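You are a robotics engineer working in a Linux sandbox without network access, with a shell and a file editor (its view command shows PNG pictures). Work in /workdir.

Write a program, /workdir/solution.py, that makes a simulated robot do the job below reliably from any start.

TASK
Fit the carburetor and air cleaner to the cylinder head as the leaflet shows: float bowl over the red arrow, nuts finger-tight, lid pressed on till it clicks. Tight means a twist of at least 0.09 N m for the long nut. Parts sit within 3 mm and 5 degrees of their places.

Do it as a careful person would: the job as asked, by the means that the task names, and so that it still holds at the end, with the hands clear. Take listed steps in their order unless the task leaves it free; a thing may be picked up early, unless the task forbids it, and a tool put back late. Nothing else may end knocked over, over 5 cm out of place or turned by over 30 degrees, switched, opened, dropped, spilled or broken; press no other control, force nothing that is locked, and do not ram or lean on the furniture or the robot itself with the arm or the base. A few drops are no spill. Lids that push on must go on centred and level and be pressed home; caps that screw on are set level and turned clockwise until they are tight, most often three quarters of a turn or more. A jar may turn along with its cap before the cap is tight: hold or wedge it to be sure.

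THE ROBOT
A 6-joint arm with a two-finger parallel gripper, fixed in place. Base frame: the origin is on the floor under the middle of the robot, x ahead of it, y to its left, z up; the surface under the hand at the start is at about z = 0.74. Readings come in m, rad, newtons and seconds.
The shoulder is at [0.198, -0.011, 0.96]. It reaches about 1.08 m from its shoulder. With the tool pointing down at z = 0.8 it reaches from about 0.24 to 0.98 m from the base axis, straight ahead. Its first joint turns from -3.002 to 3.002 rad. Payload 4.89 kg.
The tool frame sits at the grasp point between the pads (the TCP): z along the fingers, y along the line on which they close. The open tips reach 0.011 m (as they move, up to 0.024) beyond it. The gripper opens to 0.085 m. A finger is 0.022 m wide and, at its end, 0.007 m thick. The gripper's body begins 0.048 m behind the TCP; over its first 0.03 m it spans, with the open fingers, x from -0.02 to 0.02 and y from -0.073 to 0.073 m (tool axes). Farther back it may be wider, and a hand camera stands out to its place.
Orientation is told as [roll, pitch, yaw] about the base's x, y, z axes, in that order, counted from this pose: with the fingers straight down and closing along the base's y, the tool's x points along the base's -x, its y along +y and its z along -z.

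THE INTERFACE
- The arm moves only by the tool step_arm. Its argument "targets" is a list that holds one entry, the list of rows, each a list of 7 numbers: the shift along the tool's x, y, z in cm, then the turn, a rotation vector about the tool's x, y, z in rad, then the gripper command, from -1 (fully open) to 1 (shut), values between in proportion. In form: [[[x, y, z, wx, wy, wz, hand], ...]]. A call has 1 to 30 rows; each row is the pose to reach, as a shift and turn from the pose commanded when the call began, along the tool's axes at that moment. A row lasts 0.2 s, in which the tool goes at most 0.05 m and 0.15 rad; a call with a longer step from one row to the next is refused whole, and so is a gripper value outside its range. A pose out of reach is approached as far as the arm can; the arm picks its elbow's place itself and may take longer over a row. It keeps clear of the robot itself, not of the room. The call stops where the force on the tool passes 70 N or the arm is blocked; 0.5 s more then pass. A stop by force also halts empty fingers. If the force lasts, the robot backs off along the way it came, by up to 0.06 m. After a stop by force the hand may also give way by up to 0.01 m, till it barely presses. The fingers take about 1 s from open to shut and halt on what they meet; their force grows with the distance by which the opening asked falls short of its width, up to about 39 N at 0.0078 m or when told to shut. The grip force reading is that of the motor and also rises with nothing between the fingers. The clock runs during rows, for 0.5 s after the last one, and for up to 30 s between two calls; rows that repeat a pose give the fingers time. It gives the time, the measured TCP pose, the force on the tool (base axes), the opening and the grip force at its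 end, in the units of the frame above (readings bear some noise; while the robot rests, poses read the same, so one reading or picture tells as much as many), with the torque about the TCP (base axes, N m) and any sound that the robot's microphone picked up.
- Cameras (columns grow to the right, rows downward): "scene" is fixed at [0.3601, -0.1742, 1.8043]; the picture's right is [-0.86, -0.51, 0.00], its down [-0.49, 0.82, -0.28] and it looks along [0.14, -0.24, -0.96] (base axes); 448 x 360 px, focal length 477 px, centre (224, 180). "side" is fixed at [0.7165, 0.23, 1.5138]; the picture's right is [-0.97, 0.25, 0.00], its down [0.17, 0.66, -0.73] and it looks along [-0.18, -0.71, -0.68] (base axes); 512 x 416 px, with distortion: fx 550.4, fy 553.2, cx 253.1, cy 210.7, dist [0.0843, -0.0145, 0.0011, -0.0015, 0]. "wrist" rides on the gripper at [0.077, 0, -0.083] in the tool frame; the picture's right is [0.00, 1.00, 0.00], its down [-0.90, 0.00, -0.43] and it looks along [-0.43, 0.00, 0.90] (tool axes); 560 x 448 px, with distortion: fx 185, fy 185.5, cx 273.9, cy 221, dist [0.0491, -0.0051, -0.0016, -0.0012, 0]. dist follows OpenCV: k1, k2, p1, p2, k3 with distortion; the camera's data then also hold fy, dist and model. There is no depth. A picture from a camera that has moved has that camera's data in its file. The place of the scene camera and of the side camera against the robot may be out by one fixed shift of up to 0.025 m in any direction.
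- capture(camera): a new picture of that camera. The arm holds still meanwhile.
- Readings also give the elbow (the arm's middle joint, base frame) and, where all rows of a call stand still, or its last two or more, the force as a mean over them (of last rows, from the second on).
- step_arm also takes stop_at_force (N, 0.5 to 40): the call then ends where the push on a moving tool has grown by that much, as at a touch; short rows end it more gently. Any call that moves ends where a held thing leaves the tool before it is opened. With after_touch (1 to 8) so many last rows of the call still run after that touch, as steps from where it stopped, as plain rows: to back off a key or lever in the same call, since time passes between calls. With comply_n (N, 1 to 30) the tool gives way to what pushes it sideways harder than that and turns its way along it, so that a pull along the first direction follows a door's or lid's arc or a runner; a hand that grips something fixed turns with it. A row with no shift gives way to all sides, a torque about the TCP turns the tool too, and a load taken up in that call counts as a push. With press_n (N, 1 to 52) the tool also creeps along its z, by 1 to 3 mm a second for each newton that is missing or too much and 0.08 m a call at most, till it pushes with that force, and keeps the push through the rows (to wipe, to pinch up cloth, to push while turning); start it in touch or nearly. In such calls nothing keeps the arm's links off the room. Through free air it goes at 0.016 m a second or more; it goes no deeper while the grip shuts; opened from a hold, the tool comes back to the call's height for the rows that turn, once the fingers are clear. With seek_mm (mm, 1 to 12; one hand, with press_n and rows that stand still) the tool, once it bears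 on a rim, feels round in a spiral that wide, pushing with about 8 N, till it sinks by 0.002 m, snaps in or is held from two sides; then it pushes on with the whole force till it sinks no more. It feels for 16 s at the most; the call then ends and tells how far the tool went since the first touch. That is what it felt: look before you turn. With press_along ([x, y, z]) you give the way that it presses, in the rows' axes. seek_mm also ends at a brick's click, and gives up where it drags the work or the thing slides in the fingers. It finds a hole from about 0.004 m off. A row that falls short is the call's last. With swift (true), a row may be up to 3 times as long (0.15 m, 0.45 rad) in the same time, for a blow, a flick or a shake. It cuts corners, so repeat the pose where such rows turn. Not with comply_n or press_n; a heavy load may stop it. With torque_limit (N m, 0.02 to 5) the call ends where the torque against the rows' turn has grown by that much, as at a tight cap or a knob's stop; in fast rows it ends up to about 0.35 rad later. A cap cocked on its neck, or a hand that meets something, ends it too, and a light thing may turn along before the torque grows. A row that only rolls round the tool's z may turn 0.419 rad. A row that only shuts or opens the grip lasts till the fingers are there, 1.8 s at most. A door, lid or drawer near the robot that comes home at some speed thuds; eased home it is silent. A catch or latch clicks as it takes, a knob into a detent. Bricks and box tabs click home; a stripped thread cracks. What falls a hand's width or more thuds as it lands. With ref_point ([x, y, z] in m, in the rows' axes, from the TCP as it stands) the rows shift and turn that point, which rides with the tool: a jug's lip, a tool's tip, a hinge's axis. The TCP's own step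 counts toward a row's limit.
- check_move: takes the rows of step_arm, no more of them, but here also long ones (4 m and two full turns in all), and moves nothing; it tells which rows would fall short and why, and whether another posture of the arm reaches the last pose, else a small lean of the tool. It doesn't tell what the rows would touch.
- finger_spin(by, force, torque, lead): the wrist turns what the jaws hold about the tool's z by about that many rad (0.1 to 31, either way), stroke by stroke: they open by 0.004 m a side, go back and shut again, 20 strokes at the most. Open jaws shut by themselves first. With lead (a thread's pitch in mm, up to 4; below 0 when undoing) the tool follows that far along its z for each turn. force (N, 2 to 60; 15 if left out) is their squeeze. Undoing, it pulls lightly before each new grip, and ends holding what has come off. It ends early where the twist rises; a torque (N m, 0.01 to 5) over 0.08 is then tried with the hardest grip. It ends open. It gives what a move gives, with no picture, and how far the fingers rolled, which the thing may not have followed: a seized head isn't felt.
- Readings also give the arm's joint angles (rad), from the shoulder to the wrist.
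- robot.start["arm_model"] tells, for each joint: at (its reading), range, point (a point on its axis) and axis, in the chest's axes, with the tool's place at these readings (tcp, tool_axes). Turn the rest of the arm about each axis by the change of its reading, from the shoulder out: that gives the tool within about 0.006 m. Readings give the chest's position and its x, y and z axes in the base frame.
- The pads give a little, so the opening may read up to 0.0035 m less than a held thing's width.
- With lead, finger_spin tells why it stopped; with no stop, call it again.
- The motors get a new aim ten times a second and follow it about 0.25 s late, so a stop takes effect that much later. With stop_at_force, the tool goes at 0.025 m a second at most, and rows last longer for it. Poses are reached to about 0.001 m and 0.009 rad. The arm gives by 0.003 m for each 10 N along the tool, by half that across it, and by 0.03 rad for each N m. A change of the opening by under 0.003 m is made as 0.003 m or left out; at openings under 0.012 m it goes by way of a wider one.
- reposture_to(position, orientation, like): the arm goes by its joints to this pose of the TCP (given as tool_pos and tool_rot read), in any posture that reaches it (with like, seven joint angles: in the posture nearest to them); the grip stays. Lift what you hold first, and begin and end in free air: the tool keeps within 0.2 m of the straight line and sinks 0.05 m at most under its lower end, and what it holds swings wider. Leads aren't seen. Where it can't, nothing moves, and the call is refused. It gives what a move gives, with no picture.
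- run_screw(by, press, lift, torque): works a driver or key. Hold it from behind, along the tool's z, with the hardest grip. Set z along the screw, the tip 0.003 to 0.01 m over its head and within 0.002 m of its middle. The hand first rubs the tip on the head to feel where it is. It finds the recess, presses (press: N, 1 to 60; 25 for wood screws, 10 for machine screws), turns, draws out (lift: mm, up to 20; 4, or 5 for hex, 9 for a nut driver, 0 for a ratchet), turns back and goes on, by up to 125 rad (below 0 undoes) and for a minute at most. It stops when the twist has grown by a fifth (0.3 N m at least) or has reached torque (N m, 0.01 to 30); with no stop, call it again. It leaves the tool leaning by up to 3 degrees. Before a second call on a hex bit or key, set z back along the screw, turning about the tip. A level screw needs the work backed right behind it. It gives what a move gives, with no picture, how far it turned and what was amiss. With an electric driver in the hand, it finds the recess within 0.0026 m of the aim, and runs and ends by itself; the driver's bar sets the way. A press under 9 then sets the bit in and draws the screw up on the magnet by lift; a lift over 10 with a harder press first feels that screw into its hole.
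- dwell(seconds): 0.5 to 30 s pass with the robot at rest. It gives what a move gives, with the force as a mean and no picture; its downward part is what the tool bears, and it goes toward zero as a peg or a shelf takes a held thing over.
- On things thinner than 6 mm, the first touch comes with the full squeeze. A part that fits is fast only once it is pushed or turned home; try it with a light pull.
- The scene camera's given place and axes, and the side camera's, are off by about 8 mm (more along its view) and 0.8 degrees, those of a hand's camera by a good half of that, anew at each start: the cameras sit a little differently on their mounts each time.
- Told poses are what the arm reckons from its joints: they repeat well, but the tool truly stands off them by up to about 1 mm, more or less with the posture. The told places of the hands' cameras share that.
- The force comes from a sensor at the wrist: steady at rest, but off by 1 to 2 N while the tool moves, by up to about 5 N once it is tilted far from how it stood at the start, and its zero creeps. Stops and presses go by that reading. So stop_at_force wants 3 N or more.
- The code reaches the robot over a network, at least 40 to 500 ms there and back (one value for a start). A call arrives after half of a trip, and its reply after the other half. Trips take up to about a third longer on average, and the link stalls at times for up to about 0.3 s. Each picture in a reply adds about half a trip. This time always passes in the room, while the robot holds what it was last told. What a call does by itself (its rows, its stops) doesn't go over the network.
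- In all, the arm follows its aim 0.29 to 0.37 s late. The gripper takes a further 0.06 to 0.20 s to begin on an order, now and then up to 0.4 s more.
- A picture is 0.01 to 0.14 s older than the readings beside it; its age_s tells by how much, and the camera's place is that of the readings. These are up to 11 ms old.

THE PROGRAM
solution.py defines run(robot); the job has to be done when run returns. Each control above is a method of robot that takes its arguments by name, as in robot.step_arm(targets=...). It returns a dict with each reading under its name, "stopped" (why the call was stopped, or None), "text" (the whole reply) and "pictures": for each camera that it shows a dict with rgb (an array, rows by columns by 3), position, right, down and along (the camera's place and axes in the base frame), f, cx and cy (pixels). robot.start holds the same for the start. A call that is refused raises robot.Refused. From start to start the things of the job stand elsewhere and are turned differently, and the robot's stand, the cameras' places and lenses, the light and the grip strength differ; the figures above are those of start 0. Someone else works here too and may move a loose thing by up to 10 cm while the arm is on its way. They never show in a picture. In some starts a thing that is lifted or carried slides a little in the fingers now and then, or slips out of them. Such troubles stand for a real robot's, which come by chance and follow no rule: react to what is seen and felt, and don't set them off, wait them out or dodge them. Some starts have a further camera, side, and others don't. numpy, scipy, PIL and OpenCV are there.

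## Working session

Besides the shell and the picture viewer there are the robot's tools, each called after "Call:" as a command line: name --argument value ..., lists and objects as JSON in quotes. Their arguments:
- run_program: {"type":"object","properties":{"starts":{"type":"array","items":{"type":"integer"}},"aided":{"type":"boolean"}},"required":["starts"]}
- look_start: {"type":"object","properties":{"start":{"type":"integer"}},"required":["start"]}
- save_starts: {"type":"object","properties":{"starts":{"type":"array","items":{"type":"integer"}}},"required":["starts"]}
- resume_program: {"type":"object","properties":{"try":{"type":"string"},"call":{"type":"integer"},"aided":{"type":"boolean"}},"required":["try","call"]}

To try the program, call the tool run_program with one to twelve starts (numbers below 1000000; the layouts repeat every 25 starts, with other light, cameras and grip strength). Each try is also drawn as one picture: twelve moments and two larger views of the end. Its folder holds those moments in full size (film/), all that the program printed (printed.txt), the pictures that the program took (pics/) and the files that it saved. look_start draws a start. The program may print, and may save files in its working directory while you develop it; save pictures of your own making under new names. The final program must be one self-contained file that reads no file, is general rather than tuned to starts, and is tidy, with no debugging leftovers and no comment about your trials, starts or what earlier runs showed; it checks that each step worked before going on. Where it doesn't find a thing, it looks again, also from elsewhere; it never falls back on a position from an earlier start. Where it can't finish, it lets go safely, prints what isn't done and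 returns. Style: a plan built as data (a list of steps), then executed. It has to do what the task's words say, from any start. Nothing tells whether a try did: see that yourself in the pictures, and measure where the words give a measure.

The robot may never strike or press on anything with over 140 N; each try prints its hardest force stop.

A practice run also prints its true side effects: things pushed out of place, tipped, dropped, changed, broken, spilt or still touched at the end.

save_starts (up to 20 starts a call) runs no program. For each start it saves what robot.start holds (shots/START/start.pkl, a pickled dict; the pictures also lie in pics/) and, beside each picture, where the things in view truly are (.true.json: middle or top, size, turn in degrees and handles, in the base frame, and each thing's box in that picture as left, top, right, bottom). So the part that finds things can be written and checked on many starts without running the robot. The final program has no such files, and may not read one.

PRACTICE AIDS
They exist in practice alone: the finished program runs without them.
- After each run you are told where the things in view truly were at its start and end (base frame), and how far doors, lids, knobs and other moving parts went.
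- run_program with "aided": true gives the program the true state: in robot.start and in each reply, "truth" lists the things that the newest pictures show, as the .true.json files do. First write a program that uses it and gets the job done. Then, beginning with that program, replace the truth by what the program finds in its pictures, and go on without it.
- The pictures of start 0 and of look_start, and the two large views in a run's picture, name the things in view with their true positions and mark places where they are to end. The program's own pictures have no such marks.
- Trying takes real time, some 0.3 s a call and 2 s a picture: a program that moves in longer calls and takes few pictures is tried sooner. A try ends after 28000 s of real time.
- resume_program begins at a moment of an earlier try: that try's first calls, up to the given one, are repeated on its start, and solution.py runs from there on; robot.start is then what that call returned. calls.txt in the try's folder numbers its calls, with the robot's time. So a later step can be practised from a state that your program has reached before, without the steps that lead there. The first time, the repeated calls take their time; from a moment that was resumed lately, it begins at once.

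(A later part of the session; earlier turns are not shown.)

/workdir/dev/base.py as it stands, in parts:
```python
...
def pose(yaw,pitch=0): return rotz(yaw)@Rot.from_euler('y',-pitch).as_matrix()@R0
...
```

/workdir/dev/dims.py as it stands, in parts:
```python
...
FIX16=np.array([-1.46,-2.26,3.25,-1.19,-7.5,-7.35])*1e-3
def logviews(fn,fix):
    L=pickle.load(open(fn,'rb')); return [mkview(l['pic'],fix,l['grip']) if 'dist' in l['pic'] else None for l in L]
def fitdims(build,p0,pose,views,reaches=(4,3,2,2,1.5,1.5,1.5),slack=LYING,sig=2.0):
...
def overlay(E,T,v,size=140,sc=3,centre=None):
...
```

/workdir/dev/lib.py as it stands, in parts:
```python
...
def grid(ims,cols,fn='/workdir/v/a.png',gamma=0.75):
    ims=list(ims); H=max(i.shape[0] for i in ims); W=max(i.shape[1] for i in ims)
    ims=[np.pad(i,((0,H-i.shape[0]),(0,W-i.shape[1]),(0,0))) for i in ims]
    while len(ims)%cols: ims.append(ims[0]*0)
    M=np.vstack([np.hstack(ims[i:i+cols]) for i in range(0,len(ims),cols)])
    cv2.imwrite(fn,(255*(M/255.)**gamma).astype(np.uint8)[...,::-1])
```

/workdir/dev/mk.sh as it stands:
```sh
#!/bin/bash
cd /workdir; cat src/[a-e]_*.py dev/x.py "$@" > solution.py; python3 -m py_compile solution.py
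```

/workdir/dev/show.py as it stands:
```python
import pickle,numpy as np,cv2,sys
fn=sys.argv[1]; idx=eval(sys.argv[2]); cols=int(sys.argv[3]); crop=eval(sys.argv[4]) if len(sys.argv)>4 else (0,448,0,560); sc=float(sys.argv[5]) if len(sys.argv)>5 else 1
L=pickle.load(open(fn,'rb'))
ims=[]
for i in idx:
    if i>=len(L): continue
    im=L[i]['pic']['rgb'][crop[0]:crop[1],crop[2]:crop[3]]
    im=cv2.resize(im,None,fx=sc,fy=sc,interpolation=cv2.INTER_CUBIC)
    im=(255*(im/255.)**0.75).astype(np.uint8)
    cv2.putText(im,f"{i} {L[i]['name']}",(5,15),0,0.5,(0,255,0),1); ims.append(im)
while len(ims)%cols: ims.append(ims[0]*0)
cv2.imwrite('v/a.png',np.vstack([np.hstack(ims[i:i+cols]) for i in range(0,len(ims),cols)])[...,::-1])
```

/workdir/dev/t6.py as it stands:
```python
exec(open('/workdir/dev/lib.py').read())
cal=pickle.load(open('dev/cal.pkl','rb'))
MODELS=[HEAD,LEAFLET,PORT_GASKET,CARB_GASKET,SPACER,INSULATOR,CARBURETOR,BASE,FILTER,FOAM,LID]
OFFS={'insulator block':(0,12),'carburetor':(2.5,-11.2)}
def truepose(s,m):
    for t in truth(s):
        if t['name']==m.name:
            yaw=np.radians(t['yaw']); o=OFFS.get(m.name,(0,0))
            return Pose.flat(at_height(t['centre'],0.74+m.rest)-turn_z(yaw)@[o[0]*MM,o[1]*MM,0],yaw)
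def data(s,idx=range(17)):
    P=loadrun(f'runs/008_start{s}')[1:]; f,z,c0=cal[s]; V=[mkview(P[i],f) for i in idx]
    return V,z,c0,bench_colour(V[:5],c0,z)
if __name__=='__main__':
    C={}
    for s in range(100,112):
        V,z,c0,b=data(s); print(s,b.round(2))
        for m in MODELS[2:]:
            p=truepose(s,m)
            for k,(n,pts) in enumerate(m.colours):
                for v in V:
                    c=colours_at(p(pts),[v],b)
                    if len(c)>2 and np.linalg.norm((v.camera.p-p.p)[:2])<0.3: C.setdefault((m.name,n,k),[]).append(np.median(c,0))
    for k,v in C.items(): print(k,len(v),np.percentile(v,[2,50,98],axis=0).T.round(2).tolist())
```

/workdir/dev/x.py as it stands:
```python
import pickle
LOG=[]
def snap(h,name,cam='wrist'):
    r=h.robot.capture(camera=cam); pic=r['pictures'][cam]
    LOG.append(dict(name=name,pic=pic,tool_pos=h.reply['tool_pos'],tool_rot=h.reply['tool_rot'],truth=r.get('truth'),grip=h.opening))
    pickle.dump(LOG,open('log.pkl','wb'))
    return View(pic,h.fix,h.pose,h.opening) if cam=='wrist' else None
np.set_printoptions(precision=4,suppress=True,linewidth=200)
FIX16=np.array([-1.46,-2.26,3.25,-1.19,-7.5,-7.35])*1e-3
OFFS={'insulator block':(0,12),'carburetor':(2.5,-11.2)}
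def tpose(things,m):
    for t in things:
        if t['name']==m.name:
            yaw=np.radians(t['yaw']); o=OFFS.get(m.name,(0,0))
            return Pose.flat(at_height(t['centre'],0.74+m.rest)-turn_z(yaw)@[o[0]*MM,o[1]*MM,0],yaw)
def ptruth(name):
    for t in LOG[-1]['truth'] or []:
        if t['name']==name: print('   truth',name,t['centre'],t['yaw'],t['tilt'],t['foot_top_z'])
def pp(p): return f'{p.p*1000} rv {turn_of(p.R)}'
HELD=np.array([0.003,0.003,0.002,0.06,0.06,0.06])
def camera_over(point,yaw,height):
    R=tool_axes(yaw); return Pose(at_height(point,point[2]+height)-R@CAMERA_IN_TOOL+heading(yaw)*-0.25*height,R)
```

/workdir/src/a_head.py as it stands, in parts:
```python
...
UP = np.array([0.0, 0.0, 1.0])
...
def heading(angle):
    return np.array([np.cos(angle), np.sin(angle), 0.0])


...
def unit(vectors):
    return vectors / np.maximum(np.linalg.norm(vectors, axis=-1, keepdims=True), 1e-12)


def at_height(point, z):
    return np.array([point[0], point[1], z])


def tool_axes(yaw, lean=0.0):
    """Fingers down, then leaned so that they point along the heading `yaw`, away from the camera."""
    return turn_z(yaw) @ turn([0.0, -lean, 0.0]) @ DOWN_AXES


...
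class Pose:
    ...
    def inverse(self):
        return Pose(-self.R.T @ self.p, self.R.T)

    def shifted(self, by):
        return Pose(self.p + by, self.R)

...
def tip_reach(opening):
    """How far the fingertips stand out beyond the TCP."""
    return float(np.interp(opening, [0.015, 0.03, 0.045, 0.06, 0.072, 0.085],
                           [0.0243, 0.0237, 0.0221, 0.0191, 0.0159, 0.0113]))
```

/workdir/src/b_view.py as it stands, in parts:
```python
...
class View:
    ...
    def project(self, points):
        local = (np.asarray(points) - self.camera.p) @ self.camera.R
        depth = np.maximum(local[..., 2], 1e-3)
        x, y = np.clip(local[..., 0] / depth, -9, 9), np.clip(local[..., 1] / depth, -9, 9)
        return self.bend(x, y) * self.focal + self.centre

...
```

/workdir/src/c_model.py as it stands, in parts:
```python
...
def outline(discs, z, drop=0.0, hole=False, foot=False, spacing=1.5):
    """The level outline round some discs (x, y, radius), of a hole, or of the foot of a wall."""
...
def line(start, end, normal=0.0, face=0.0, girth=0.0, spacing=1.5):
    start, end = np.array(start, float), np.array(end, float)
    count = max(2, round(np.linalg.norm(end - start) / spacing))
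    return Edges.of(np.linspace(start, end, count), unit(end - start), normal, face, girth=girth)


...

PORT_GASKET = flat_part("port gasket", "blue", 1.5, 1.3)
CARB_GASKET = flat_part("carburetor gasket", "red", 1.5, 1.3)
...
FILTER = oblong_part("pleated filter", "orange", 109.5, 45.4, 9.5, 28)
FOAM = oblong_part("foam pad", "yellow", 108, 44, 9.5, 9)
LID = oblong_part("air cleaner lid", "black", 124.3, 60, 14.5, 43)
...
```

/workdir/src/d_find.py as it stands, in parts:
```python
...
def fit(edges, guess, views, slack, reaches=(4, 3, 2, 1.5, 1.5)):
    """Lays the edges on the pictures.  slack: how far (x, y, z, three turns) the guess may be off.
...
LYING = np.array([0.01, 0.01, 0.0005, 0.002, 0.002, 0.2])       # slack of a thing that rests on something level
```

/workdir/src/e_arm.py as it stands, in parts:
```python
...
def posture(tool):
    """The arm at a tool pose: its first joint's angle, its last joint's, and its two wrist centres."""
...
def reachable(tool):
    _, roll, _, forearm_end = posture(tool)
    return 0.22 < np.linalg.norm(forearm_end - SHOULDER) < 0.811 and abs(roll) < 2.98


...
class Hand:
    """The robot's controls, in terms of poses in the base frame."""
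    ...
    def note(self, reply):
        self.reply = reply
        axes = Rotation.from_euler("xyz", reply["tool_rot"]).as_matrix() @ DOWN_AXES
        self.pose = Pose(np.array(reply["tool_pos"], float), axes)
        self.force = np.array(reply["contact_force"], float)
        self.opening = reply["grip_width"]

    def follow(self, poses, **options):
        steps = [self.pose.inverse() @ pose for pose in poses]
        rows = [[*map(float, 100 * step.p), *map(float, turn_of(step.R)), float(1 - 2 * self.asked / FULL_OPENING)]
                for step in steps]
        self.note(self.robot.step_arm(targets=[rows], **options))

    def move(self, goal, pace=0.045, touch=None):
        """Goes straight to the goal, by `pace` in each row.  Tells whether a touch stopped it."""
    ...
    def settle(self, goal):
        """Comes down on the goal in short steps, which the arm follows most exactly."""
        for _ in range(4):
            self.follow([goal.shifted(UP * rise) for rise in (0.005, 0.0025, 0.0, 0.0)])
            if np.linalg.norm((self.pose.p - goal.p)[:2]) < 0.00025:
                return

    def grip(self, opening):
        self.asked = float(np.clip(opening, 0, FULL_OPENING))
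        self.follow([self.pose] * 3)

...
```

View /workdir/v/a.png

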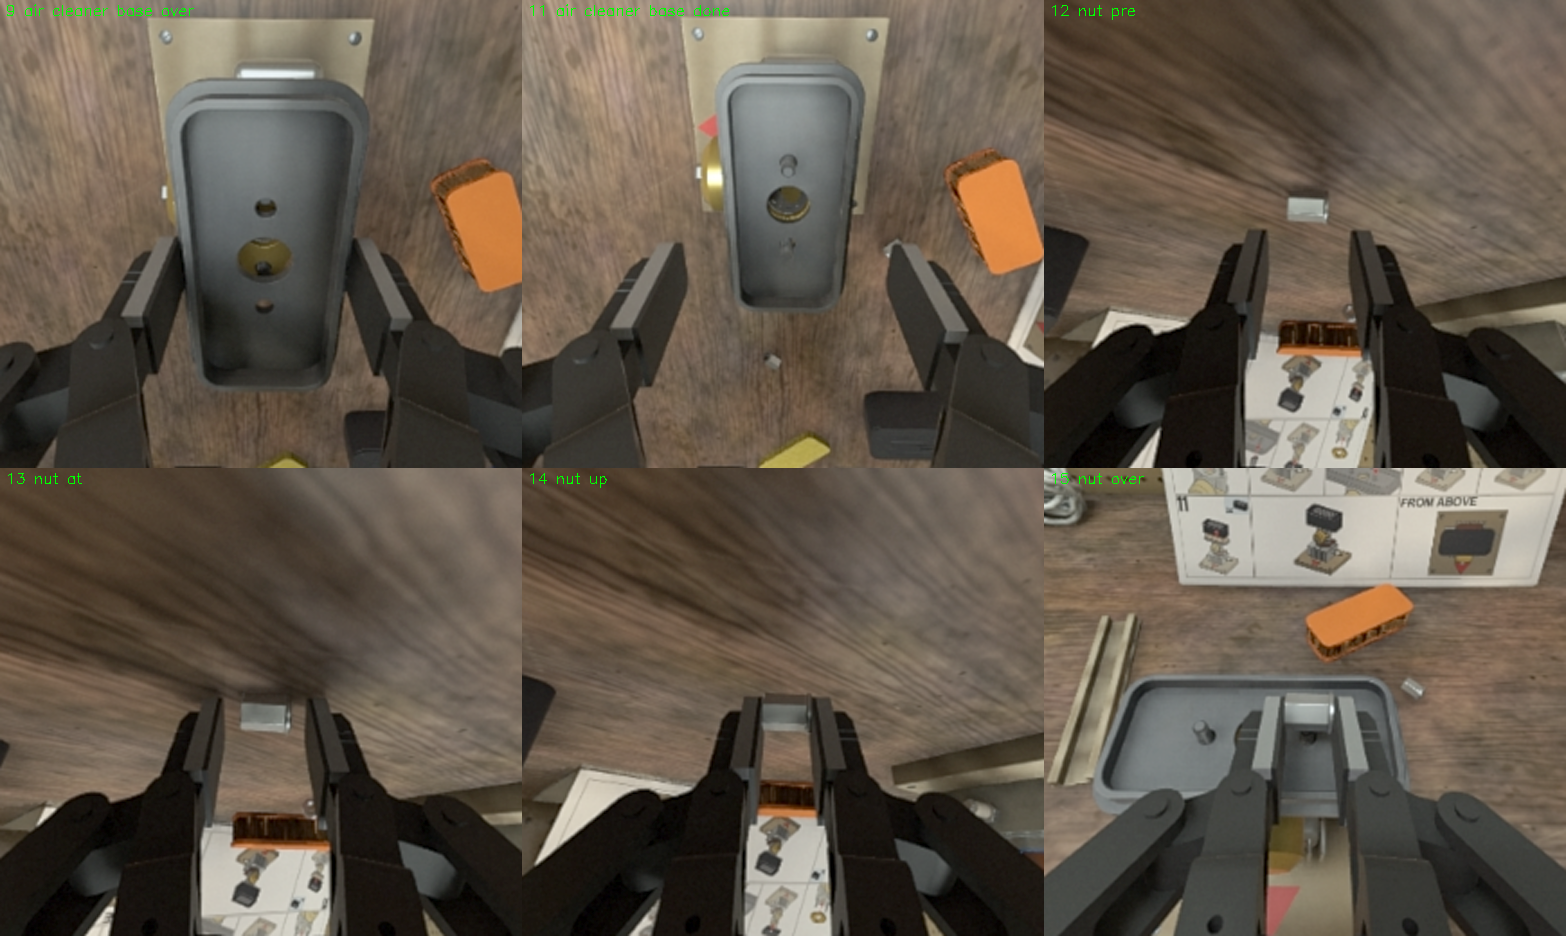

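```bash
cd /workdir && cat > dev/t9.py <<'E'
exec(open('/workdir/dev/dims.py').read())
A=logviews('runs/005_start16/log.pkl',FIX16); B=logviews('runs/006_start16/log.pkl',FIX16); C=logviews('runs/010_start16/log.pkl',FIX16)
n1=np.array([0.5505,0.1145,0.7466]); n2=np.array([0.670,0.2785,0.7466])
ims=[]
for v in A[30:36]+B[5:11]+C[12:14]:
    n=min((n1,n2),key=lambda n:np.linalg.norm(n-v.camera.p))
    c=np.round(v.project(n)).astype(int); s=26
    im=np.pad(v.rgb,((100,100),(100,100),(0,0)))[c[1]+100-s:c[1]+100+s,c[0]+100-s:c[0]+100+s]
    ims.append(cv2.resize(im,None,fx=5,fy=5,interpolation=cv2.INTER_CUBIC)); print((v.camera.p-n).round(3))
grid(ims,5)
E
python3 dev/t9.py
```

```text
[-0.05  -0.003  0.198]
[-0.111 -0.003  0.198]
[-0.071 -0.059  0.198]
[-0.05  -0.003  0.2  ]
[-0.111 -0.003  0.201]
[-0.07  -0.059  0.2  ]
[-0.001 -0.001  0.112]
[-0.071 -0.001  0.113]
[-0.001 -0.     0.112]
[-0.049  0.051  0.113]
[ 0.    -0.001  0.113]
[-0.053 -0.048  0.112]
[-0.096 -0.089  0.077]
[-0.084 -0.079  0.052]
```

View /workdir/v/a.png

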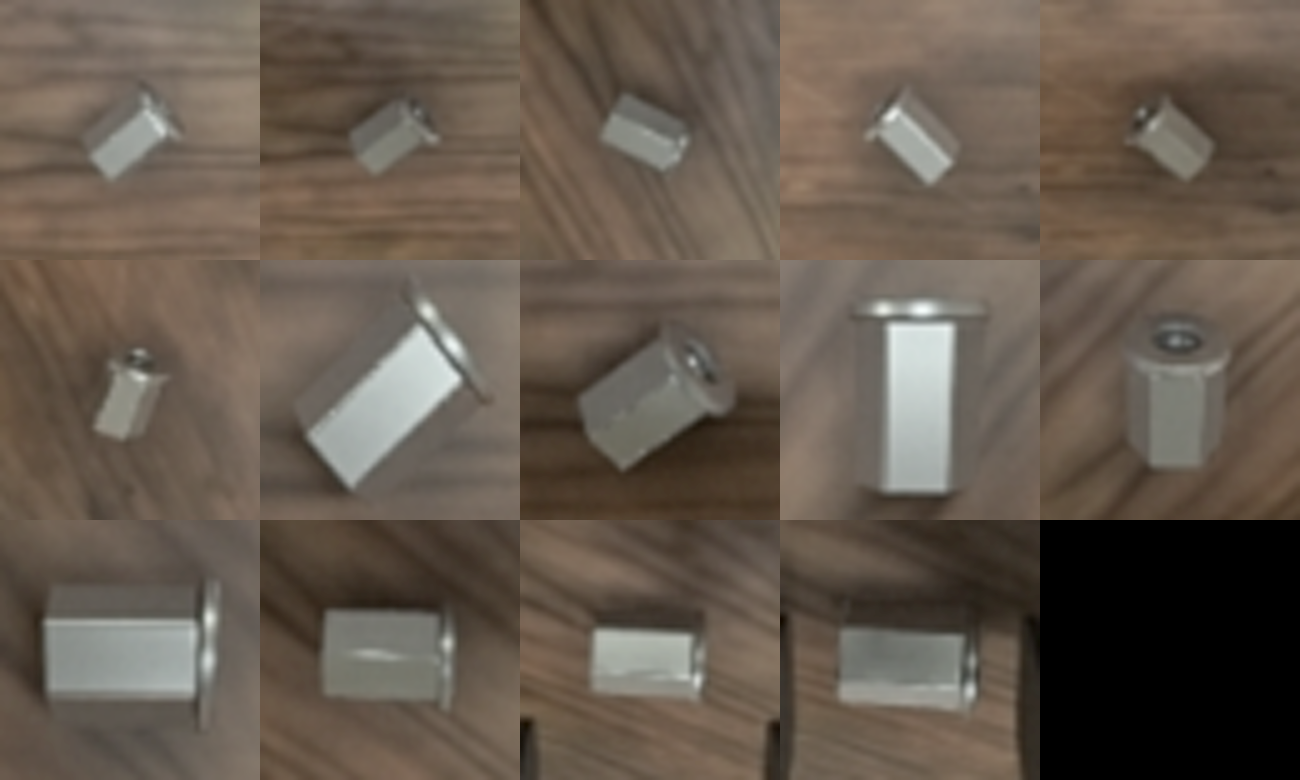

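```bash
cd /workdir && cat > dev/t9.py <<'E'
exec(open('/workdir/dev/dims.py').read())
A=logviews('runs/005_start16/log.pkl',FIX16); B=logviews('runs/006_start16/log.pkl',FIX16); C=logviews('runs/010_start16/log.pkl',FIX16)
def nut(rc,rf,tf,L,rb):
    E=[]
    for k in range(6):
        n=heading(np.pi/6+k*np.pi/3); a,b=rc*heading(k*np.pi/3),rc*heading((k+1)*np.pi/3)
        E+=[line(a+UP*3,a+UP*17,face=n,spacing=2),line(b+UP*3,b+UP*17,face=n,spacing=2),line(a+UP*L,b+UP*L,face=n,spacing=1.5),line(a+UP*L,b+UP*L,face=UP,spacing=1.5)]
    E+=[outline([(0,0,rf)],z,foot=True,spacing=1.2) for z in (0,tf)]
    for r,z,f in ((rf,0,-1),(rb,0,-1),(rb,L,1)):
        e=outline([(0,0,r)],z,spacing=1.2); e.rows[:,9:12]=UP*f; E.append(e)
    return sum(E[1:],E[0])
def lying(c,fl):
    axis=unit(heading(fl)+UP*0.05); x=np.cross(UP,heading(fl))
    return Pose(c+axis*0.009,np.column_stack([x,np.cross(-axis,x),-axis]))
vs=B[5:11]
E,T=fitdims(nut,dict(rc=6.4,rf=7.2,tf=1.5,L=18,rb=3),lying(np.array([0.5505,0.1145,0.7466]),np.radians(132)),vs+C[12:14],slack=np.array([.01,.01,.002,.05,.05,.2]),sig=1)
print(T.R)
grid([overlay(E,T,v,52,6) for v in vs+C[12:14]],4)
E
python3 dev/t9.py
```

```text
{'rc': '6.76±0.02', 'rf': '7.23±0.08', 'tf': '1.41±0.04', 'L': '17.73±0.06', 'rb': '2.79±0.12'} blur 0.01 share 0.66 [0.5451 0.1212 0.7473] -138.35
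[[-0.7471 -0.0185  0.6645]
 [-0.6644  0.0522 -0.7455]
 [-0.0209 -0.9985 -0.0513]]
```

View /workdir/v/a.png

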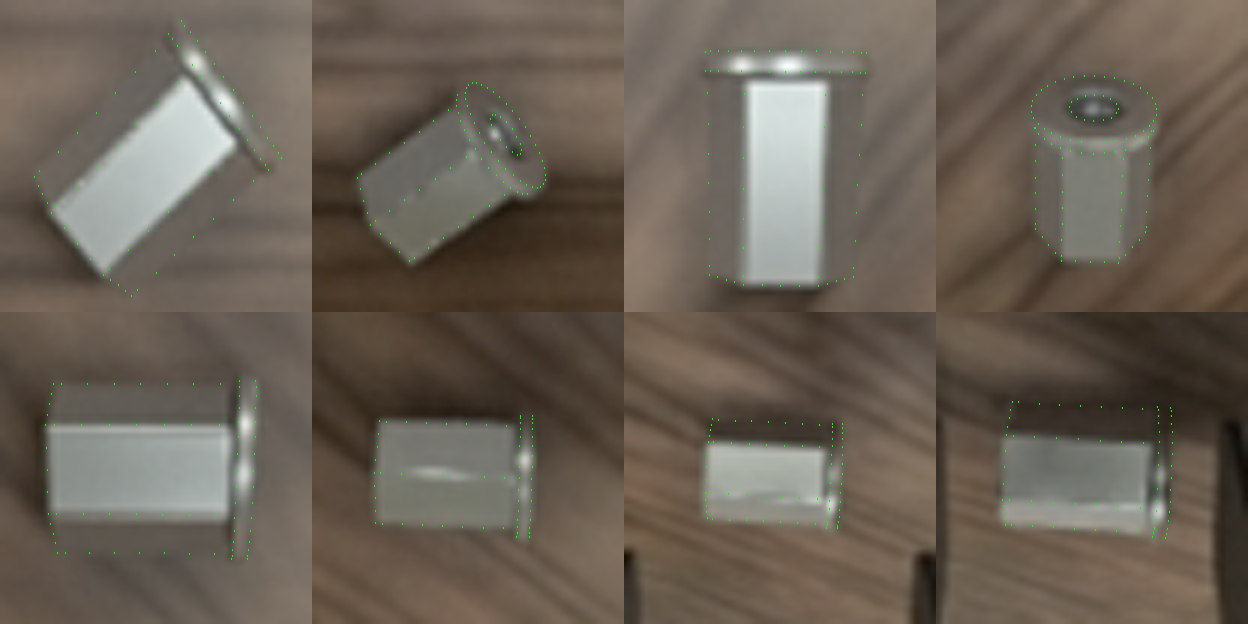

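```bash
cd /workdir && python3 - <<'E'
s=open('src/c_model.py').read()
a=s.index('PORT_GASKET = ')
s=s[:a]+'''def nut_edges():
    edges = outline([(0, 0, 7.2)], 0, foot=True, spacing=1.2) + outline([(0, 0, 7.2)], 1.4, foot=True, spacing=1.2)
    for radius, z, side in ((7.2, 0, -UP), (2.9, 0, -UP), (2.9, 18, UP)):
        ring = outline([(0, 0, radius)], z, spacing=1.2)
        ring.face[:] = side
        edges += ring
    for angle in np.arange(6) * np.pi / 3:
        one, other, flat = 6.8 * heading(angle), 6.8 * heading(angle + np.pi / 3), heading(angle + np.pi / 6)
        edges += line(one + 3 * UP, one + 17 * UP, face=flat) + line(other + 3 * UP, other + 17 * UP, face=flat)
        edges += line(one + 17.8 * UP, other + 17.8 * UP, face=flat) + line(one + 17.8 * UP, other + 17.8 * UP, face=UP)
    return edges


'''+s[a:]
open('src/c_model.py','w').write(s)
E
grep -n capture runs/010_start16/calls.txt | tail -7; cat > dev/e8.py <<'E'
head=Pose.flat((0.5667,0.3996,0.7399),np.radians(-90.1))
NE=nut_edges()
def hop(h,g,z=0.97):
    h.move(Pose(at_height(h.pose.p,max(z,h.pose.p[2])),h.pose.R)); h.move(Pose(at_height(g.p,z),g.R))
def lying(c,fl):
    axis=unit(heading(fl)+UP*0.051); x=np.cross(UP,heading(fl))
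    return Pose(c+axis*0.009,np.column_stack([x,np.cross(-axis,x),-axis]))
def run(robot):
    h=Hand(robot); h.fix=FIX16
    fl=np.radians(131.7); nut=lying(np.array([0.5511,0.1145,0.7468]),fl)
    a=np.radians(30); R=tool_axes(fl+np.pi,-a)
    A=at_height(nut([0,0,0.016]),0.7415)
    g=Pose(A-R@[-0.011,0,tip_reach(0.014)],R)
    print(reachable(g),posture(g)[1])
    h.asked=0.03
    hop(h,g); h.move(Pose(g.p-R[:,2]*0.03,R)); v=snap(h,'nut pre')
    q,sh=fit(NE,nut,[v],LYING); print(pp(nut.inverse()@q),sh)
    h.move(g.shifted(UP*0.005),pace=0.01); h.settle(g); v=snap(h,'nut at'); print(h.force)
    nut,sh=fit(NE,q,[v],LYING); print(pp(nut.inverse()@q),sh)
    h.grip(0.009); print(' grip',h.opening,h.reply['finger_force'],h.force)
    inhand=h.pose.inverse()@nut; inhand.p[1]=0
    h.move(h.pose.shifted(UP*0.03),pace=0.01); v=snap(h,'nut up'); ptruth('long nut'); print(h.opening)
    q,sh=fit(NE,h.pose@inhand,[v],HELD); print(' moved in hand',pp(inhand.inverse()@h.pose.inverse()@q),sh)
    best=max((Pose.flat(head([0.0215,0,0.155]),yaw)@inhand.inverse() for yaw in np.radians(np.arange(0,360,10))),key=lambda g:reachable(g)*g.R[0,2])
    hop(h,best); h.move(best.shifted(UP*0.005),pace=0.02); h.settle(best); v=snap(h,'nut over'); ptruth('long nut')
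    q,sh=fit(NE,h.pose@inhand,[v],HELD); print(' over',pp(head.inverse()@q),sh, head.inverse()((h.pose@inhand).p))
    f0=h.force
    t=h.move(best.shifted(-UP*0.016),pace=0.0007,touch=4); print(' in',t,h.force-f0,(h.pose.p-best.p)*1000,h.opening)
    v=snap(h,'nut in'); ptruth('long nut')
    h.grip(0.025); snap(h,'nut let'); ptruth('long nut'); print(h.reply['text'][-200:])
    h.move(Pose(h.pose.p-h.pose.R[:,2]*0.04,h.pose.R),pace=0.01); snap(h,'nut away'); ptruth('long nut')
E
dev/mk.sh dev/e8.py
```

```text
204:204 350.6 s capture
207:207 354.7 s capture
212:212 365.1 s capture
218:218 374.6 s capture
221:221 379.0 s capture
230:230 396.9 s capture
231:231 397.4 s capture
```

Call:
resume_program --try "010_start16" --call 207 --aided true

```text
start 16: the program ran to its end; ended at 393 s after 22 calls; force stops 0; side effects: none; picture: runs/011_start16/film.png
truly, at the start (base frame, m): port gasket middle [0.604, 0.558, 0.755], turned -82.0 degrees; insulator block middle [0.468, 0.536, 0.747], turned -24.0 degrees; carburetor gasket middle [0.669, 0.567, 0.755], turned -82.0 degrees; carburetor middle [0.499, 0.695, 0.766], turned 37.0 degrees; spacer plate middle [0.733, 0.576, 0.756], turned -82.0 degrees; air cleaner base middle [0.52, 0.25, 0.746], turned 131.0 degrees; pleated filter middle [0.746, 0.324, 0.754], turned -60.0 degrees; foam pad middle [0.579, -0.081, 0.744], turned 47.0 degrees; long nut middle [0.549, 0.115, 0.747], turned -48.0 degrees; long nut middle [0.669, 0.279, 0.747], turned 44.0 degrees; air cleaner lid middle [0.729, 0.03, 0.761], turned 4.0 degrees; carburetor leaflet middle [0.909, 0.32, 0.873], turned -90.0 degrees; gasket stand middle [0.668, 0.567, 0.747], turned -82.0 degrees
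truly, at the end (base frame, m): port gasket middle [0.566, 0.401, 0.805], turned -90.0 degrees; insulator block middle [0.577, 0.4, 0.812], turned -91.0 degrees; carburetor gasket middle [0.566, 0.4, 0.82], turned -90.0 degrees; carburetor middle [0.553, 0.398, 0.847], turned -90.0 degrees; spacer plate middle [0.565, 0.4, 0.875], turned -90.0 degrees; air cleaner base middle [0.565, 0.399, 0.883], turned 90.0 degrees; pleated filter middle [0.746, 0.324, 0.754], turned -60.0 degrees; foam pad middle [0.579, -0.081, 0.744], turned 47.0 degrees; long nut middle [0.565, 0.379, 0.896], turned -180.0 degrees; long nut middle [0.669, 0.279, 0.747], turned 44.0 degrees; air cleaner lid middle [0.729, 0.03, 0.761], turned 4.0 degrees; gasket stand middle [0.668, 0.566, 0.747], turned -82.0 degrees; carburetor leaflet middle [0.909, 0.32, 0.873], turned -90.0 degrees
True 0.5712766421365191
[0.0413 0.0446 0.1076] rv [-0.      0.0094  0.0005] 0.7248818874359131
[-0.6 -1.2  2.4]
[-0.0094 -0.0646  0.1072] rv [0.     0.0057 0.0003] 0.7353789806365967
 grip 0.014 21.2 [-0.3 -1.1  2.4]
   truth long nut [0.55, 0.116, 0.777] -40.0 93 [0.77, 0.785]
   truth long nut [0.669, 0.279, 0.747] 44.0 93 [0.739, 0.754]
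0.014
 moved in hand [-0.0169 -0.1998  0.2873] rv [-0.024  -0.0107  0.0046] 0.6226751208305359
   truth long nut [0.565, 0.378, 0.902] 180.0 1 [0.893, 0.911]
   truth long nut [0.669, 0.279, 0.747] 44.0 93 [0.739, 0.754]
 over [ 22.1288  -0.947  155.0568] rv [ 0.0132 -0.0098  0.0039] 0.8578745126724243 [0.0214 0.     0.155 ]
 in True [0.3 0.1 0.3] [-0.0787  0.2597 -6.2151] 0.014
   truth long nut [0.565, 0.379, 0.896] -180.0 0 [0.887, 0.905]
   truth long nut [0.669, 0.279, 0.747] 44.0 93 [0.739, 0.754]
   truth long nut [0.565, 0.379, 0.896] -180.0 0 [0.887, 0.905]
   truth long nut [0.669, 0.279, 0.747] 44.0 93 [0.739, 0.754]
143, 0.337]
elbow: [0.256, 0.16, 1.3011]
joints allow a turn about the tool's z of: [2.618, -3.316]
chest position: [0.0, -0.0001, 0.96]
chest axes: [[1.0, 0.0, 0.0], [0.0, 1.0, 0.0], [0.0, 0.0, 1.0]]
   truth long nut [0.565, 0.379, 0.896] -180.0 0 [0.887, 0.905]
   truth long nut [0.669, 0.279, 0.747] 44.0 93 [0.739, 0.754]
```

```bash
cd /workdir && tail -2 runs/011_start16/calls.txt; cat > dev/e9.py <<'E'
head=Pose.flat((0.5667,0.3996,0.7399),np.radians(-90.1))
NE=nut_edges()
def hop(h,g,z=0.97):
    h.move(Pose(at_height(h.pose.p,max(z,h.pose.p[2])),h.pose.R)); h.move(Pose(at_height(g.p,z),g.R))
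def short(r): return ' | '.join(l for l in r['text'].split('\n') if not l.startswith(('joint','elbow','chest','mean')))
def run(robot):
    h=Hand(robot); h.fix=FIX16; h.asked=0.025
    nut=Pose.flat(head([0.0215,0,0.147]),np.radians(-90))
    g=Pose(nut([0,0,0.008+tip_reach(0.012)]),tool_axes(np.radians(30)))
    hop(h,g); h.move(g.shifted(UP*0.02)); v=snap(h,'above')
    q,sh=fit(NE,nut,[v],HELD); print(' nut',pp(head.inverse()@q),sh)
    h.move(g.shifted(UP*0.005),pace=0.01); h.settle(g); snap(h,'at')
    for k in range(4):
        r=robot.finger_spin(by=31,torque=0.15,lead=1.0); h.note(r); print(short(r)); print({k:v for k,v in r.items() if k not in ('text','pictures')} if k==0 else '')
        snap(h,'spun'); ptruth('long nut')
        if 'twist' in r['text'] and k>0: break
E
dev/mk.sh dev/e9.py
```

```text
228 392.0 s step_arm
229 392.4 s capture
```

Call:
resume_program --try "011_start16" --call 229 --aided true

```text
start 16: the program ran to its end; ended at 567 s after 16 calls; force stops 0; side effects: none; picture: runs/012_start16/film.png
truly, at the start (base frame, m): port gasket middle [0.604, 0.558, 0.755], turned -82.0 degrees; insulator block middle [0.468, 0.536, 0.747], turned -24.0 degrees; carburetor gasket middle [0.669, 0.567, 0.755], turned -82.0 degrees; carburetor middle [0.499, 0.695, 0.766], turned 37.0 degrees; spacer plate middle [0.733, 0.576, 0.756], turned -82.0 degrees; air cleaner base middle [0.52, 0.25, 0.746], turned 131.0 degrees; pleated filter middle [0.746, 0.324, 0.754], turned -60.0 degrees; foam pad middle [0.579, -0.081, 0.744], turned 47.0 degrees; long nut middle [0.549, 0.115, 0.747], turned -48.0 degrees; long nut middle [0.669, 0.279, 0.747], turned 44.0 degrees; air cleaner lid middle [0.729, 0.03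, 0.761], turned 4.0 degrees; carburetor leaflet middle [0.909, 0.32, 0.873], turned -90.0 degrees; gasket stand middle [0.668, 0.567, 0.747], turned -82.0 degrees
truly, at the end (base frame, m): port gasket middle [0.566, 0.401, 0.805], turned -90.0 degrees; insulator block middle [0.577, 0.4, 0.812], turned -91.0 degrees; carburetor gasket middle [0.566, 0.4, 0.82], turned -90.0 degrees; carburetor middle [0.553, 0.398, 0.847], turned -90.0 degrees; spacer plate middle [0.565, 0.4, 0.875], turned -90.0 degrees; air cleaner base middle [0.565, 0.399, 0.883], turned 90.0 degrees; pleated filter middle [0.746, 0.324, 0.754], turned -60.0 degrees; foam pad middle [0.579, -0.081, 0.744], turned 47.0 degrees; long nut middle [0.565, 0.378, 0.89], turned 139.0 degrees; long nut middle [0.669, 0.279, 0.747], turned 44.0 degrees; air cleaner lid middle [0.729, 0.03, 0.761], turned 4.0 degrees; gasket stand middle [0.668, 0.566, 0.747], turned -82.0 degrees; carburetor leaflet middle [0.909, 0.32, 0.873], turned -90.0 degrees
0.819]}, {'name': 'carburetor gasket', 'centre': [0.566, 0.4, 0.82], 'size': [0.061, 0.035, 0.002], 'yaw': -90.0, 'tilt': 0, 'foot_top_z': [0.819, 0.821]}, {'name': 'carburetor', 'centre': [0.553, 0.398, 0.847], 'size': [0.064, 0.075, 0.052], 'yaw': -90.0, 'tilt': 0, 'foot_top_z': [0.821, 0.873]}, {'name': 'spacer plate', 'centre': [0.565, 0.4, 0.875], 'size': [0.059, 0.033, 0.004], 'yaw': -90.0, 'tilt': 0, 'foot_top_z': [0.873, 0.877]}, {'name': 'air cleaner base', 'centre': [0.565, 0.399, 0.883], 'size': [0.124, 0.06, 0.012], 'yaw': 90.0, 'tilt': 0, 'foot_top_z': [0.877, 0.889]}, {'name': 'pleated filter', 'centre': [0.746, 0.324, 0.754], 'size': [0.109, 0.045, 0.028], 'yaw': -60.0, 'tilt': 0, 'foot_top_z': [0.74, 0.768]}, {'name': 'foam pad', 'centre':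 [0.579, -0.081, 0.744], 'size': [0.108, 0.044, 0.009], 'yaw': 47.0, 'tilt': 0, 'foot_top_z': [0.74, 0.749]}, {'name': 'long nut', 'centre': [0.565, 0.378, 0.893], 'size': [0.014, 0.014, 0.018], 'yaw': -160.0, 'tilt': 0, 'foot_top_z': [0.884, 0.902]}, {'name': 'long nut', 'centre': [0.669, 0.279, 0.747], 'size': [0.014, 0.014, 0.018], 'yaw': 44.0, 'tilt': 93, 'foot_top_z': [0.739, 0.754]}, {'name': 'air cleaner lid', 'centre': [0.729, 0.03, 0.761], 'size': [0.124, 0.06, 0.043], 'yaw': 4.0, 'tilt': 0, 'foot_top_z': [0.74, 0.783]}, {'name': 'gasket stand', 'centre': [0.668, 0.566, 0.747], 'size': [0.038, 0.17, 0.014], 'yaw': -82.0, 'tilt': 0, 'foot_top_z': [0.74, 0.754]}, {'name': 'carburetor leaflet', 'centre': [0.909, 0.32, 0.873], 'size': [0.42, 0.193, 0.265], 'yaw': -90.0, 'tilt': 0, 'foot_top_z': [0.74, 1.005]}]}
   truth long nut [0.565, 0.378, 0.893] -160.0 0 [0.884, 0.902]
   truth long nut [0.669, 0.279, 0.747] 44.0 93 [0.739, 0.754]
time_s: 531.5 | tool_pos: [0.5664, 0.3783, 0.9157] | tool_rot: [-0.005, 0.014, -2.269] | contact_force: [-0.4, -0.2, 0.0] | ft_torque: [0.0, -0.07, 0.03] | grip_width: 0.0192 | finger_force: 0.1 | fingers rolled: 15.708 | strokes: 6

   truth long nut [0.565, 0.378, 0.89] 20.0 0 [0.881, 0.899]
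   truth long nut [0.669, 0.279, 0.747] 44.0 93 [0.739, 0.754]
time_s: 566.0 | tool_pos: [0.5661, 0.3778, 0.9153] | tool_rot: [0.009, -0.01, 0.772] | contact_force: [-0.5, -0.1, -0.4] | ft_torque: [-0.01, -0.08, 0.02] | grip_width: 0.0196 | finger_force: 0.0 | fingers rolled: 4.014 | strokes: 4 | stopped: the twist at the wrist rose to the torque asked for

   truth long nut [0.565, 0.378, 0.89] 139.0 0 [0.881, 0.899]
   truth long nut [0.669, 0.279, 0.747] 44.0 93 [0.739, 0.754]
```

```bash
cd /workdir && cut -c1-520 runs/012_start16/printed.txt | grep -v truth\ long | head; python3 dev/show.py runs/012_start16/log.pkl "[0,1,2,4]" 4 "(150,330,190,370)" 2
```

```text
 nut [ 22.048   -0.0069 147.495 ] rv [-0.0107 -0.0066  0.0243] 0.7277132868766785
time_s: 470.7 | tool_pos: [0.5656, 0.3777, 0.9168] | tool_rot: [-0.014, 0.005, -2.269] | contact_force: [-0.6, 0.4, -0.4] | ft_torque: [-0.09, -0.1, 0.04] | grip_width: 0.0192 | finger_force: 0.0 | fingers rolled: 18.5 | strokes: 7
{'stopped': None, 'time_s': 470.7, 'tool_pos': [0.5656, 0.3777, 0.9168], 'tool_rot': [-0.014, 0.005, -2.269], 'contact_force': [-0.6, 0.4, -0.4], 'mean force': [-0.59, 0.43, -0.29], 'ft_torque': [-0.09, -0.1, 0.04], 'grip_width': 0.0192, 'finger_force': 0.0, 'joint angles': [0.422, 0.419, 0.0, 1.655, 2.073, 1.557, 2.691], 'elbow': [0.215, 0.0769, 1.3481], 'chest position': [0.0, -0.0001, 0.96], 'chest axes': [[1.0, 0.0, 0.0], [0.0, 1.0, 0.0], [0.0, 0.0, 1.0]], 'fingers rolled': 18.5, 'strokes': 7, 'truth': [{'name'
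time_s: 531.5 | tool_pos: [0.5664, 0.3783, 0.9157] | tool_rot: [-0.005, 0.014, -2.269] | contact_force: [-0.4, -0.2, 0.0] | ft_torque: [0.0, -0.07, 0.03] | grip_width: 0.0192 | finger_force: 0.1 | fingers rolled: 15.708 | strokes: 6

time_s: 566.0 | tool_pos: [0.5661, 0.3778, 0.9153] | tool_rot: [0.009, -0.01, 0.772] | contact_force: [-0.5, -0.1, -0.4] | ft_torque: [-0.01, -0.08, 0.02] | grip_width: 0.0196 | finger_force: 0.0 | fingers rolled: 4.014 | strokes: 4 | stopped: the twist at the wrist rose to the torque asked for
```

View /workdir/v/a.png

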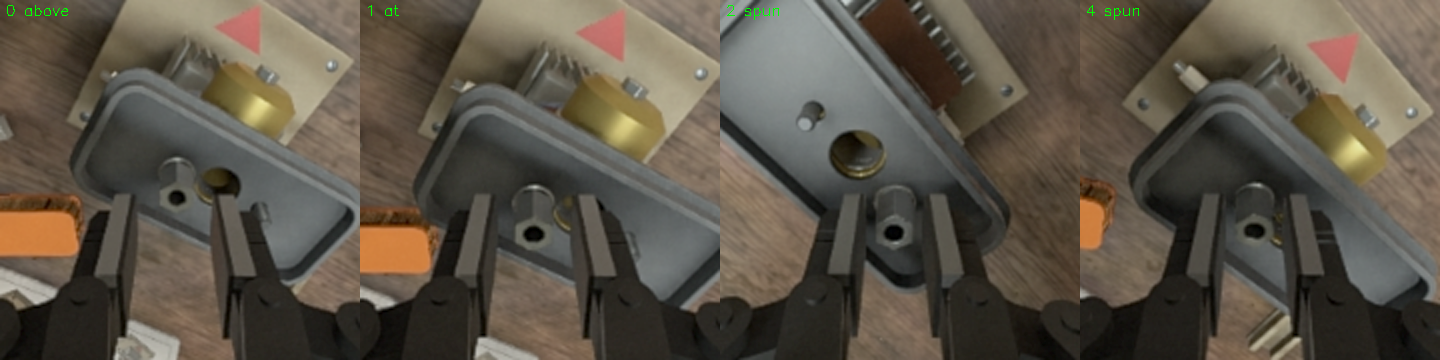

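```bash
cd /workdir && tail -1 runs/012_start16/calls.txt; cat > dev/e10.py <<'E'
def flatp(x,y,z,deg): return Pose.flat((x,y,z),np.radians(deg))
head=Pose.flat((0.5667,0.3996,0.7399),np.radians(-90.1))
def hop(h,g,z=0.99):
    h.move(Pose(at_height(h.pose.p,max(z,h.pose.p[2])),h.pose.R)); h.move(Pose(at_height(g.p,z),g.R))
def short(r): return ' | '.join(l for l in r['text'].split('\n') if not l.startswith(('joint','elbow','chest','tool_rot')))
def run(robot):
    h=Hand(robot); h.fix=FIX16; h.asked=0.02
    h.move(h.pose.shifted(UP*0.04))
    for m,p,w,gz,level,top in ((FILTER,flatp(0.7481,0.3235,0.74,-60.3),0.0454,0.013,0.141,0.159),(FOAM,flatp(0.5803,-0.0818,0.74,47.1-180),0.044,0.0015,0.169,0.169),(LID,flatp(0.7305,0.0291,0.74,3.6),0.060,0.022,0.141,0.178)):
        print('==',m.name)
        G=Pose(np.array([0,0,gz+tip_reach(w)]),tool_axes(0))
        h.asked=w+0.018
        hop(h,p@G)
        h.move((p@G).shifted(UP*0.06))
        p,sh=fit(m.edges,p,[snap(h,m.name+' pre')],LYING); print(' at',pp(p),sh)
        h.move((p@G).shifted(UP*0.005),pace=0.02); h.settle(p@G)
        h.grip(w-0.003); print(' grip',h.opening,h.reply['finger_force'],h.force)
        inhand=h.pose.inverse()@p
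        h.move(h.pose.shifted(UP*0.03),pace=0.01)
        q,sh=fit(m.edges,h.pose@inhand,[snap(h,m.name+' up')],HELD); print(' moved in hand',pp(inhand.inverse()@h.pose.inverse()@q),sh,h.force)
        inhand=h.pose.inverse()@q
        over=head@Pose.flat((0,0,top+0.005),0)
        g=over@inhand.inverse()
        hop(h,g); h.move(g.shifted(UP*0.005),pace=0.03)
        for k in range(2):
            h.settle(over@inhand.inverse())
            v=snap(h,m.name+' over')
            q,sh=fit(m.edges,h.pose@inhand,[v],HELD); print(' over',pp(over.inverse()@q),sh)
            inhand=h.pose.inverse()@q
        h.settle(over@inhand.inverse()); f0=h.force
        g=over@inhand.inverse()
        depth=top+0.005-level+0.003
        t=h.move(g.shifted(-UP*depth),pace=0.001,touch=4); print(' down',t,h.force-f0,head.inverse()((h.pose@inhand).p)*1000,short(h.reply)); ptruth(m.name)
        snap(h,m.name+' down')
        h.grip(w+0.012)
        h.move(h.pose.shifted(UP*0.05),pace=0.02)
        v=snap(h,m.name+' done'); ptruth(m.name)
        seat=head@Pose.flat((0,0,level),0)
        q,sh=fit(m.edges,seat,[v],np.array([.003,.003,.005,.06,.06,.06])); print(' seat',pp(seat.inverse()@q),sh)
    h.grip(0.02)
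    g=Pose(head([0,0,0.184+tip_reach(0.02)]),h.pose.R)
    h.move(g.shifted(UP*0.015))
    t=h.move(g.shifted(-UP*0.005),pace=0.001,touch=4); print(t,(h.pose.p-g.p)*1000,short(h.reply))
    for f in (10,20,30,40,50):
        h.follow([h.pose]*8,press_n=f); print(f,(h.pose.p-g.p)*1000,short(h.reply))
    h.move(g.shifted(UP*0.04),pace=0.01)
    v=snap(h,'end'); ptruth(m.name)
    q,sh=fit(m.edges,seat,[v],np.array([.003,.003,.005,.06,.06,.06])); print(' seat',pp(seat.inverse()@q),sh)
E
dev/mk.sh dev/e10.py
```

```text
245 566.4 s capture
```

Call:
resume_program --try "012_start16" --call 245 --aided true

```text
start 16: the program crashed; ended at 751 s after 101 calls; force stops 0; side effects: none; picture: runs/013_start16/film.png
truly, at the start (base frame, m): port gasket middle [0.604, 0.558, 0.755], turned -82.0 degrees; insulator block middle [0.468, 0.536, 0.747], turned -24.0 degrees; carburetor gasket middle [0.669, 0.567, 0.755], turned -82.0 degrees; carburetor middle [0.499, 0.695, 0.766], turned 37.0 degrees; spacer plate middle [0.733, 0.576, 0.756], turned -82.0 degrees; air cleaner base middle [0.52, 0.25, 0.746], turned 131.0 degrees; pleated filter middle [0.746, 0.324, 0.754], turned -60.0 degrees; foam pad middle [0.579, -0.081, 0.744], turned 47.0 degrees; long nut middle [0.549, 0.115, 0.747], turned -48.0 degrees; long nut middle [0.669, 0.279, 0.747], turned 44.0 degrees; air cleaner lid middle [0.729, 0.03, 0.761], turned 4.0 degrees; carburetor leaflet middle [0.909, 0.32, 0.873], turned -90.0 degrees; gasket stand middle [0.668, 0.567, 0.747], turned -82.0 degrees
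truly, at the end (base frame, m): port gasket middle [0.566, 0.401, 0.805], turned -90.0 degrees; insulator block middle [0.577, 0.4, 0.812], turned -91.0 degrees; carburetor gasket middle [0.566, 0.4, 0.82], turned -90.0 degrees; carburetor middle [0.553, 0.398, 0.847], turned -90.0 degrees; spacer plate middle [0.565, 0.4, 0.875], turned -90.0 degrees; air cleaner base middle [0.566, 0.399, 0.883], turned 90.0 degrees; pleated filter middle [0.565, 0.4, 0.895], turned -90.0 degrees; long nut middle [0.565, 0.378, 0.89], turned 140.0 degrees; long nut middle [0.669, 0.279, 0.747], turned 44.0 degrees; air cleaner lid middle [0.565, 0.399, 0.902], turned -90.0 degrees; gasket stand middle [0.668, 0.566, 0.747], turned -82.0 degrees; carburetor leaflet middle [0.909, 0.32, 0.873], turned -90.0 degrees
 contact_force: [-0.3, 0.0, 0.5] | ft_torque: [-0.01, -0.08, 0.01] | grip_width: 0.06 | finger_force: 19.1 | stopped in row 20: the force on the tool changed by as much as was asked; the commanded pose now lies on the row's line, as far along as the tool got
   truth air cleaner lid [0.564, 0.4, 0.944] -90.0 0 [0.922, 0.966]
   truth air cleaner lid [0.565, 0.399, 0.905] -90.0 2 [0.882, 0.929]
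 seat [1.0702 0.587  2.6631] rv [0.0048 0.0379 0.007 ] 0.9392183423042297
True [0.1 0.4 3.3] time_s: 736.2 | tool_pos: [0.5668, 0.4, 0.9513] | contact_force: [-0.2, 0.1, 0.9] | ft_torque: [-0.04, -0.04, 0.0] | grip_width: 0.0204 | finger_force: 0.1 | stopped in row 16: the force on the tool changed by as much as was asked; the commanded pose now lies on the row's line, as far along as the tool got
10 [0.5 1.  2.3] time_s: 738.8 | tool_pos: [0.5672, 0.4006, 0.9503] | contact_force: [-1.4, 0.7, 8.8] | mean force: [-1.41, -0.19, 8.36] | ft_torque: [0.07, -0.08, 0.01] | grip_width: 0.0204 | finger_force: 0.4
20 [0.8 0.9 1.2] time_s: 741.4 | tool_pos: [0.5675, 0.4005, 0.9492] | contact_force: [-2.5, 0.2, 21.0] | mean force: [-2.38, -0.07, 18.57] | ft_torque: [0.07, 0.1, -0.03] | grip_width: 0.0208 | finger_force: 1.3
30 [-0.2  1.6 -0.1] time_s: 744.0 | tool_pos: [0.5665, 0.4012, 0.9479] | contact_force: [-5.1, 0.9, 30.2] | mean force: [-5.37, 0.71, 28.15] | ft_torque: [-0.06, 0.28, -0.04] | grip_width: 0.0184 | finger_force: 2.4 | heard: snap
40 [-0.1  1.6 -0.2] time_s: 746.8 | tool_pos: [0.5666, 0.4012, 0.9478] | contact_force: [-7.4, -0.3, 41.3] | mean force: [-6.75, -0.28, 39.05] | ft_torque: [-0.07, 0.39, -0.09] | grip_width: 0.0192 | finger_force: 4.3
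50 [-0.1  1.6 -0.4] time_s: 749.4 | tool_pos: [0.5666, 0.4012, 0.9476] | contact_force: [-8.5, -0.9, 49.7] | mean force: [-8.42, -0.97, 48.66] | ft_torque: [-0.11, 0.5, -0.11] | grip_width: 0.0196 | finger_force: 5.8
Traceback (most recent call last):
  File "solution.py", line 733, in run
    h.move(g.shifted(UP*0.04),pace=0.01)
    ~~~~~~^^^^^^^^^^^^^^^^^^^^^^^^^^^^^^
  File "solution.py", line 644, in move
    raise Trouble(f"the arm was stopped ({self.reply['stopped']})")
<run_path>.Trouble: the arm was stopped (stopped in row 5: the held thing left the tool; the commanded pose is now the measured one)
```

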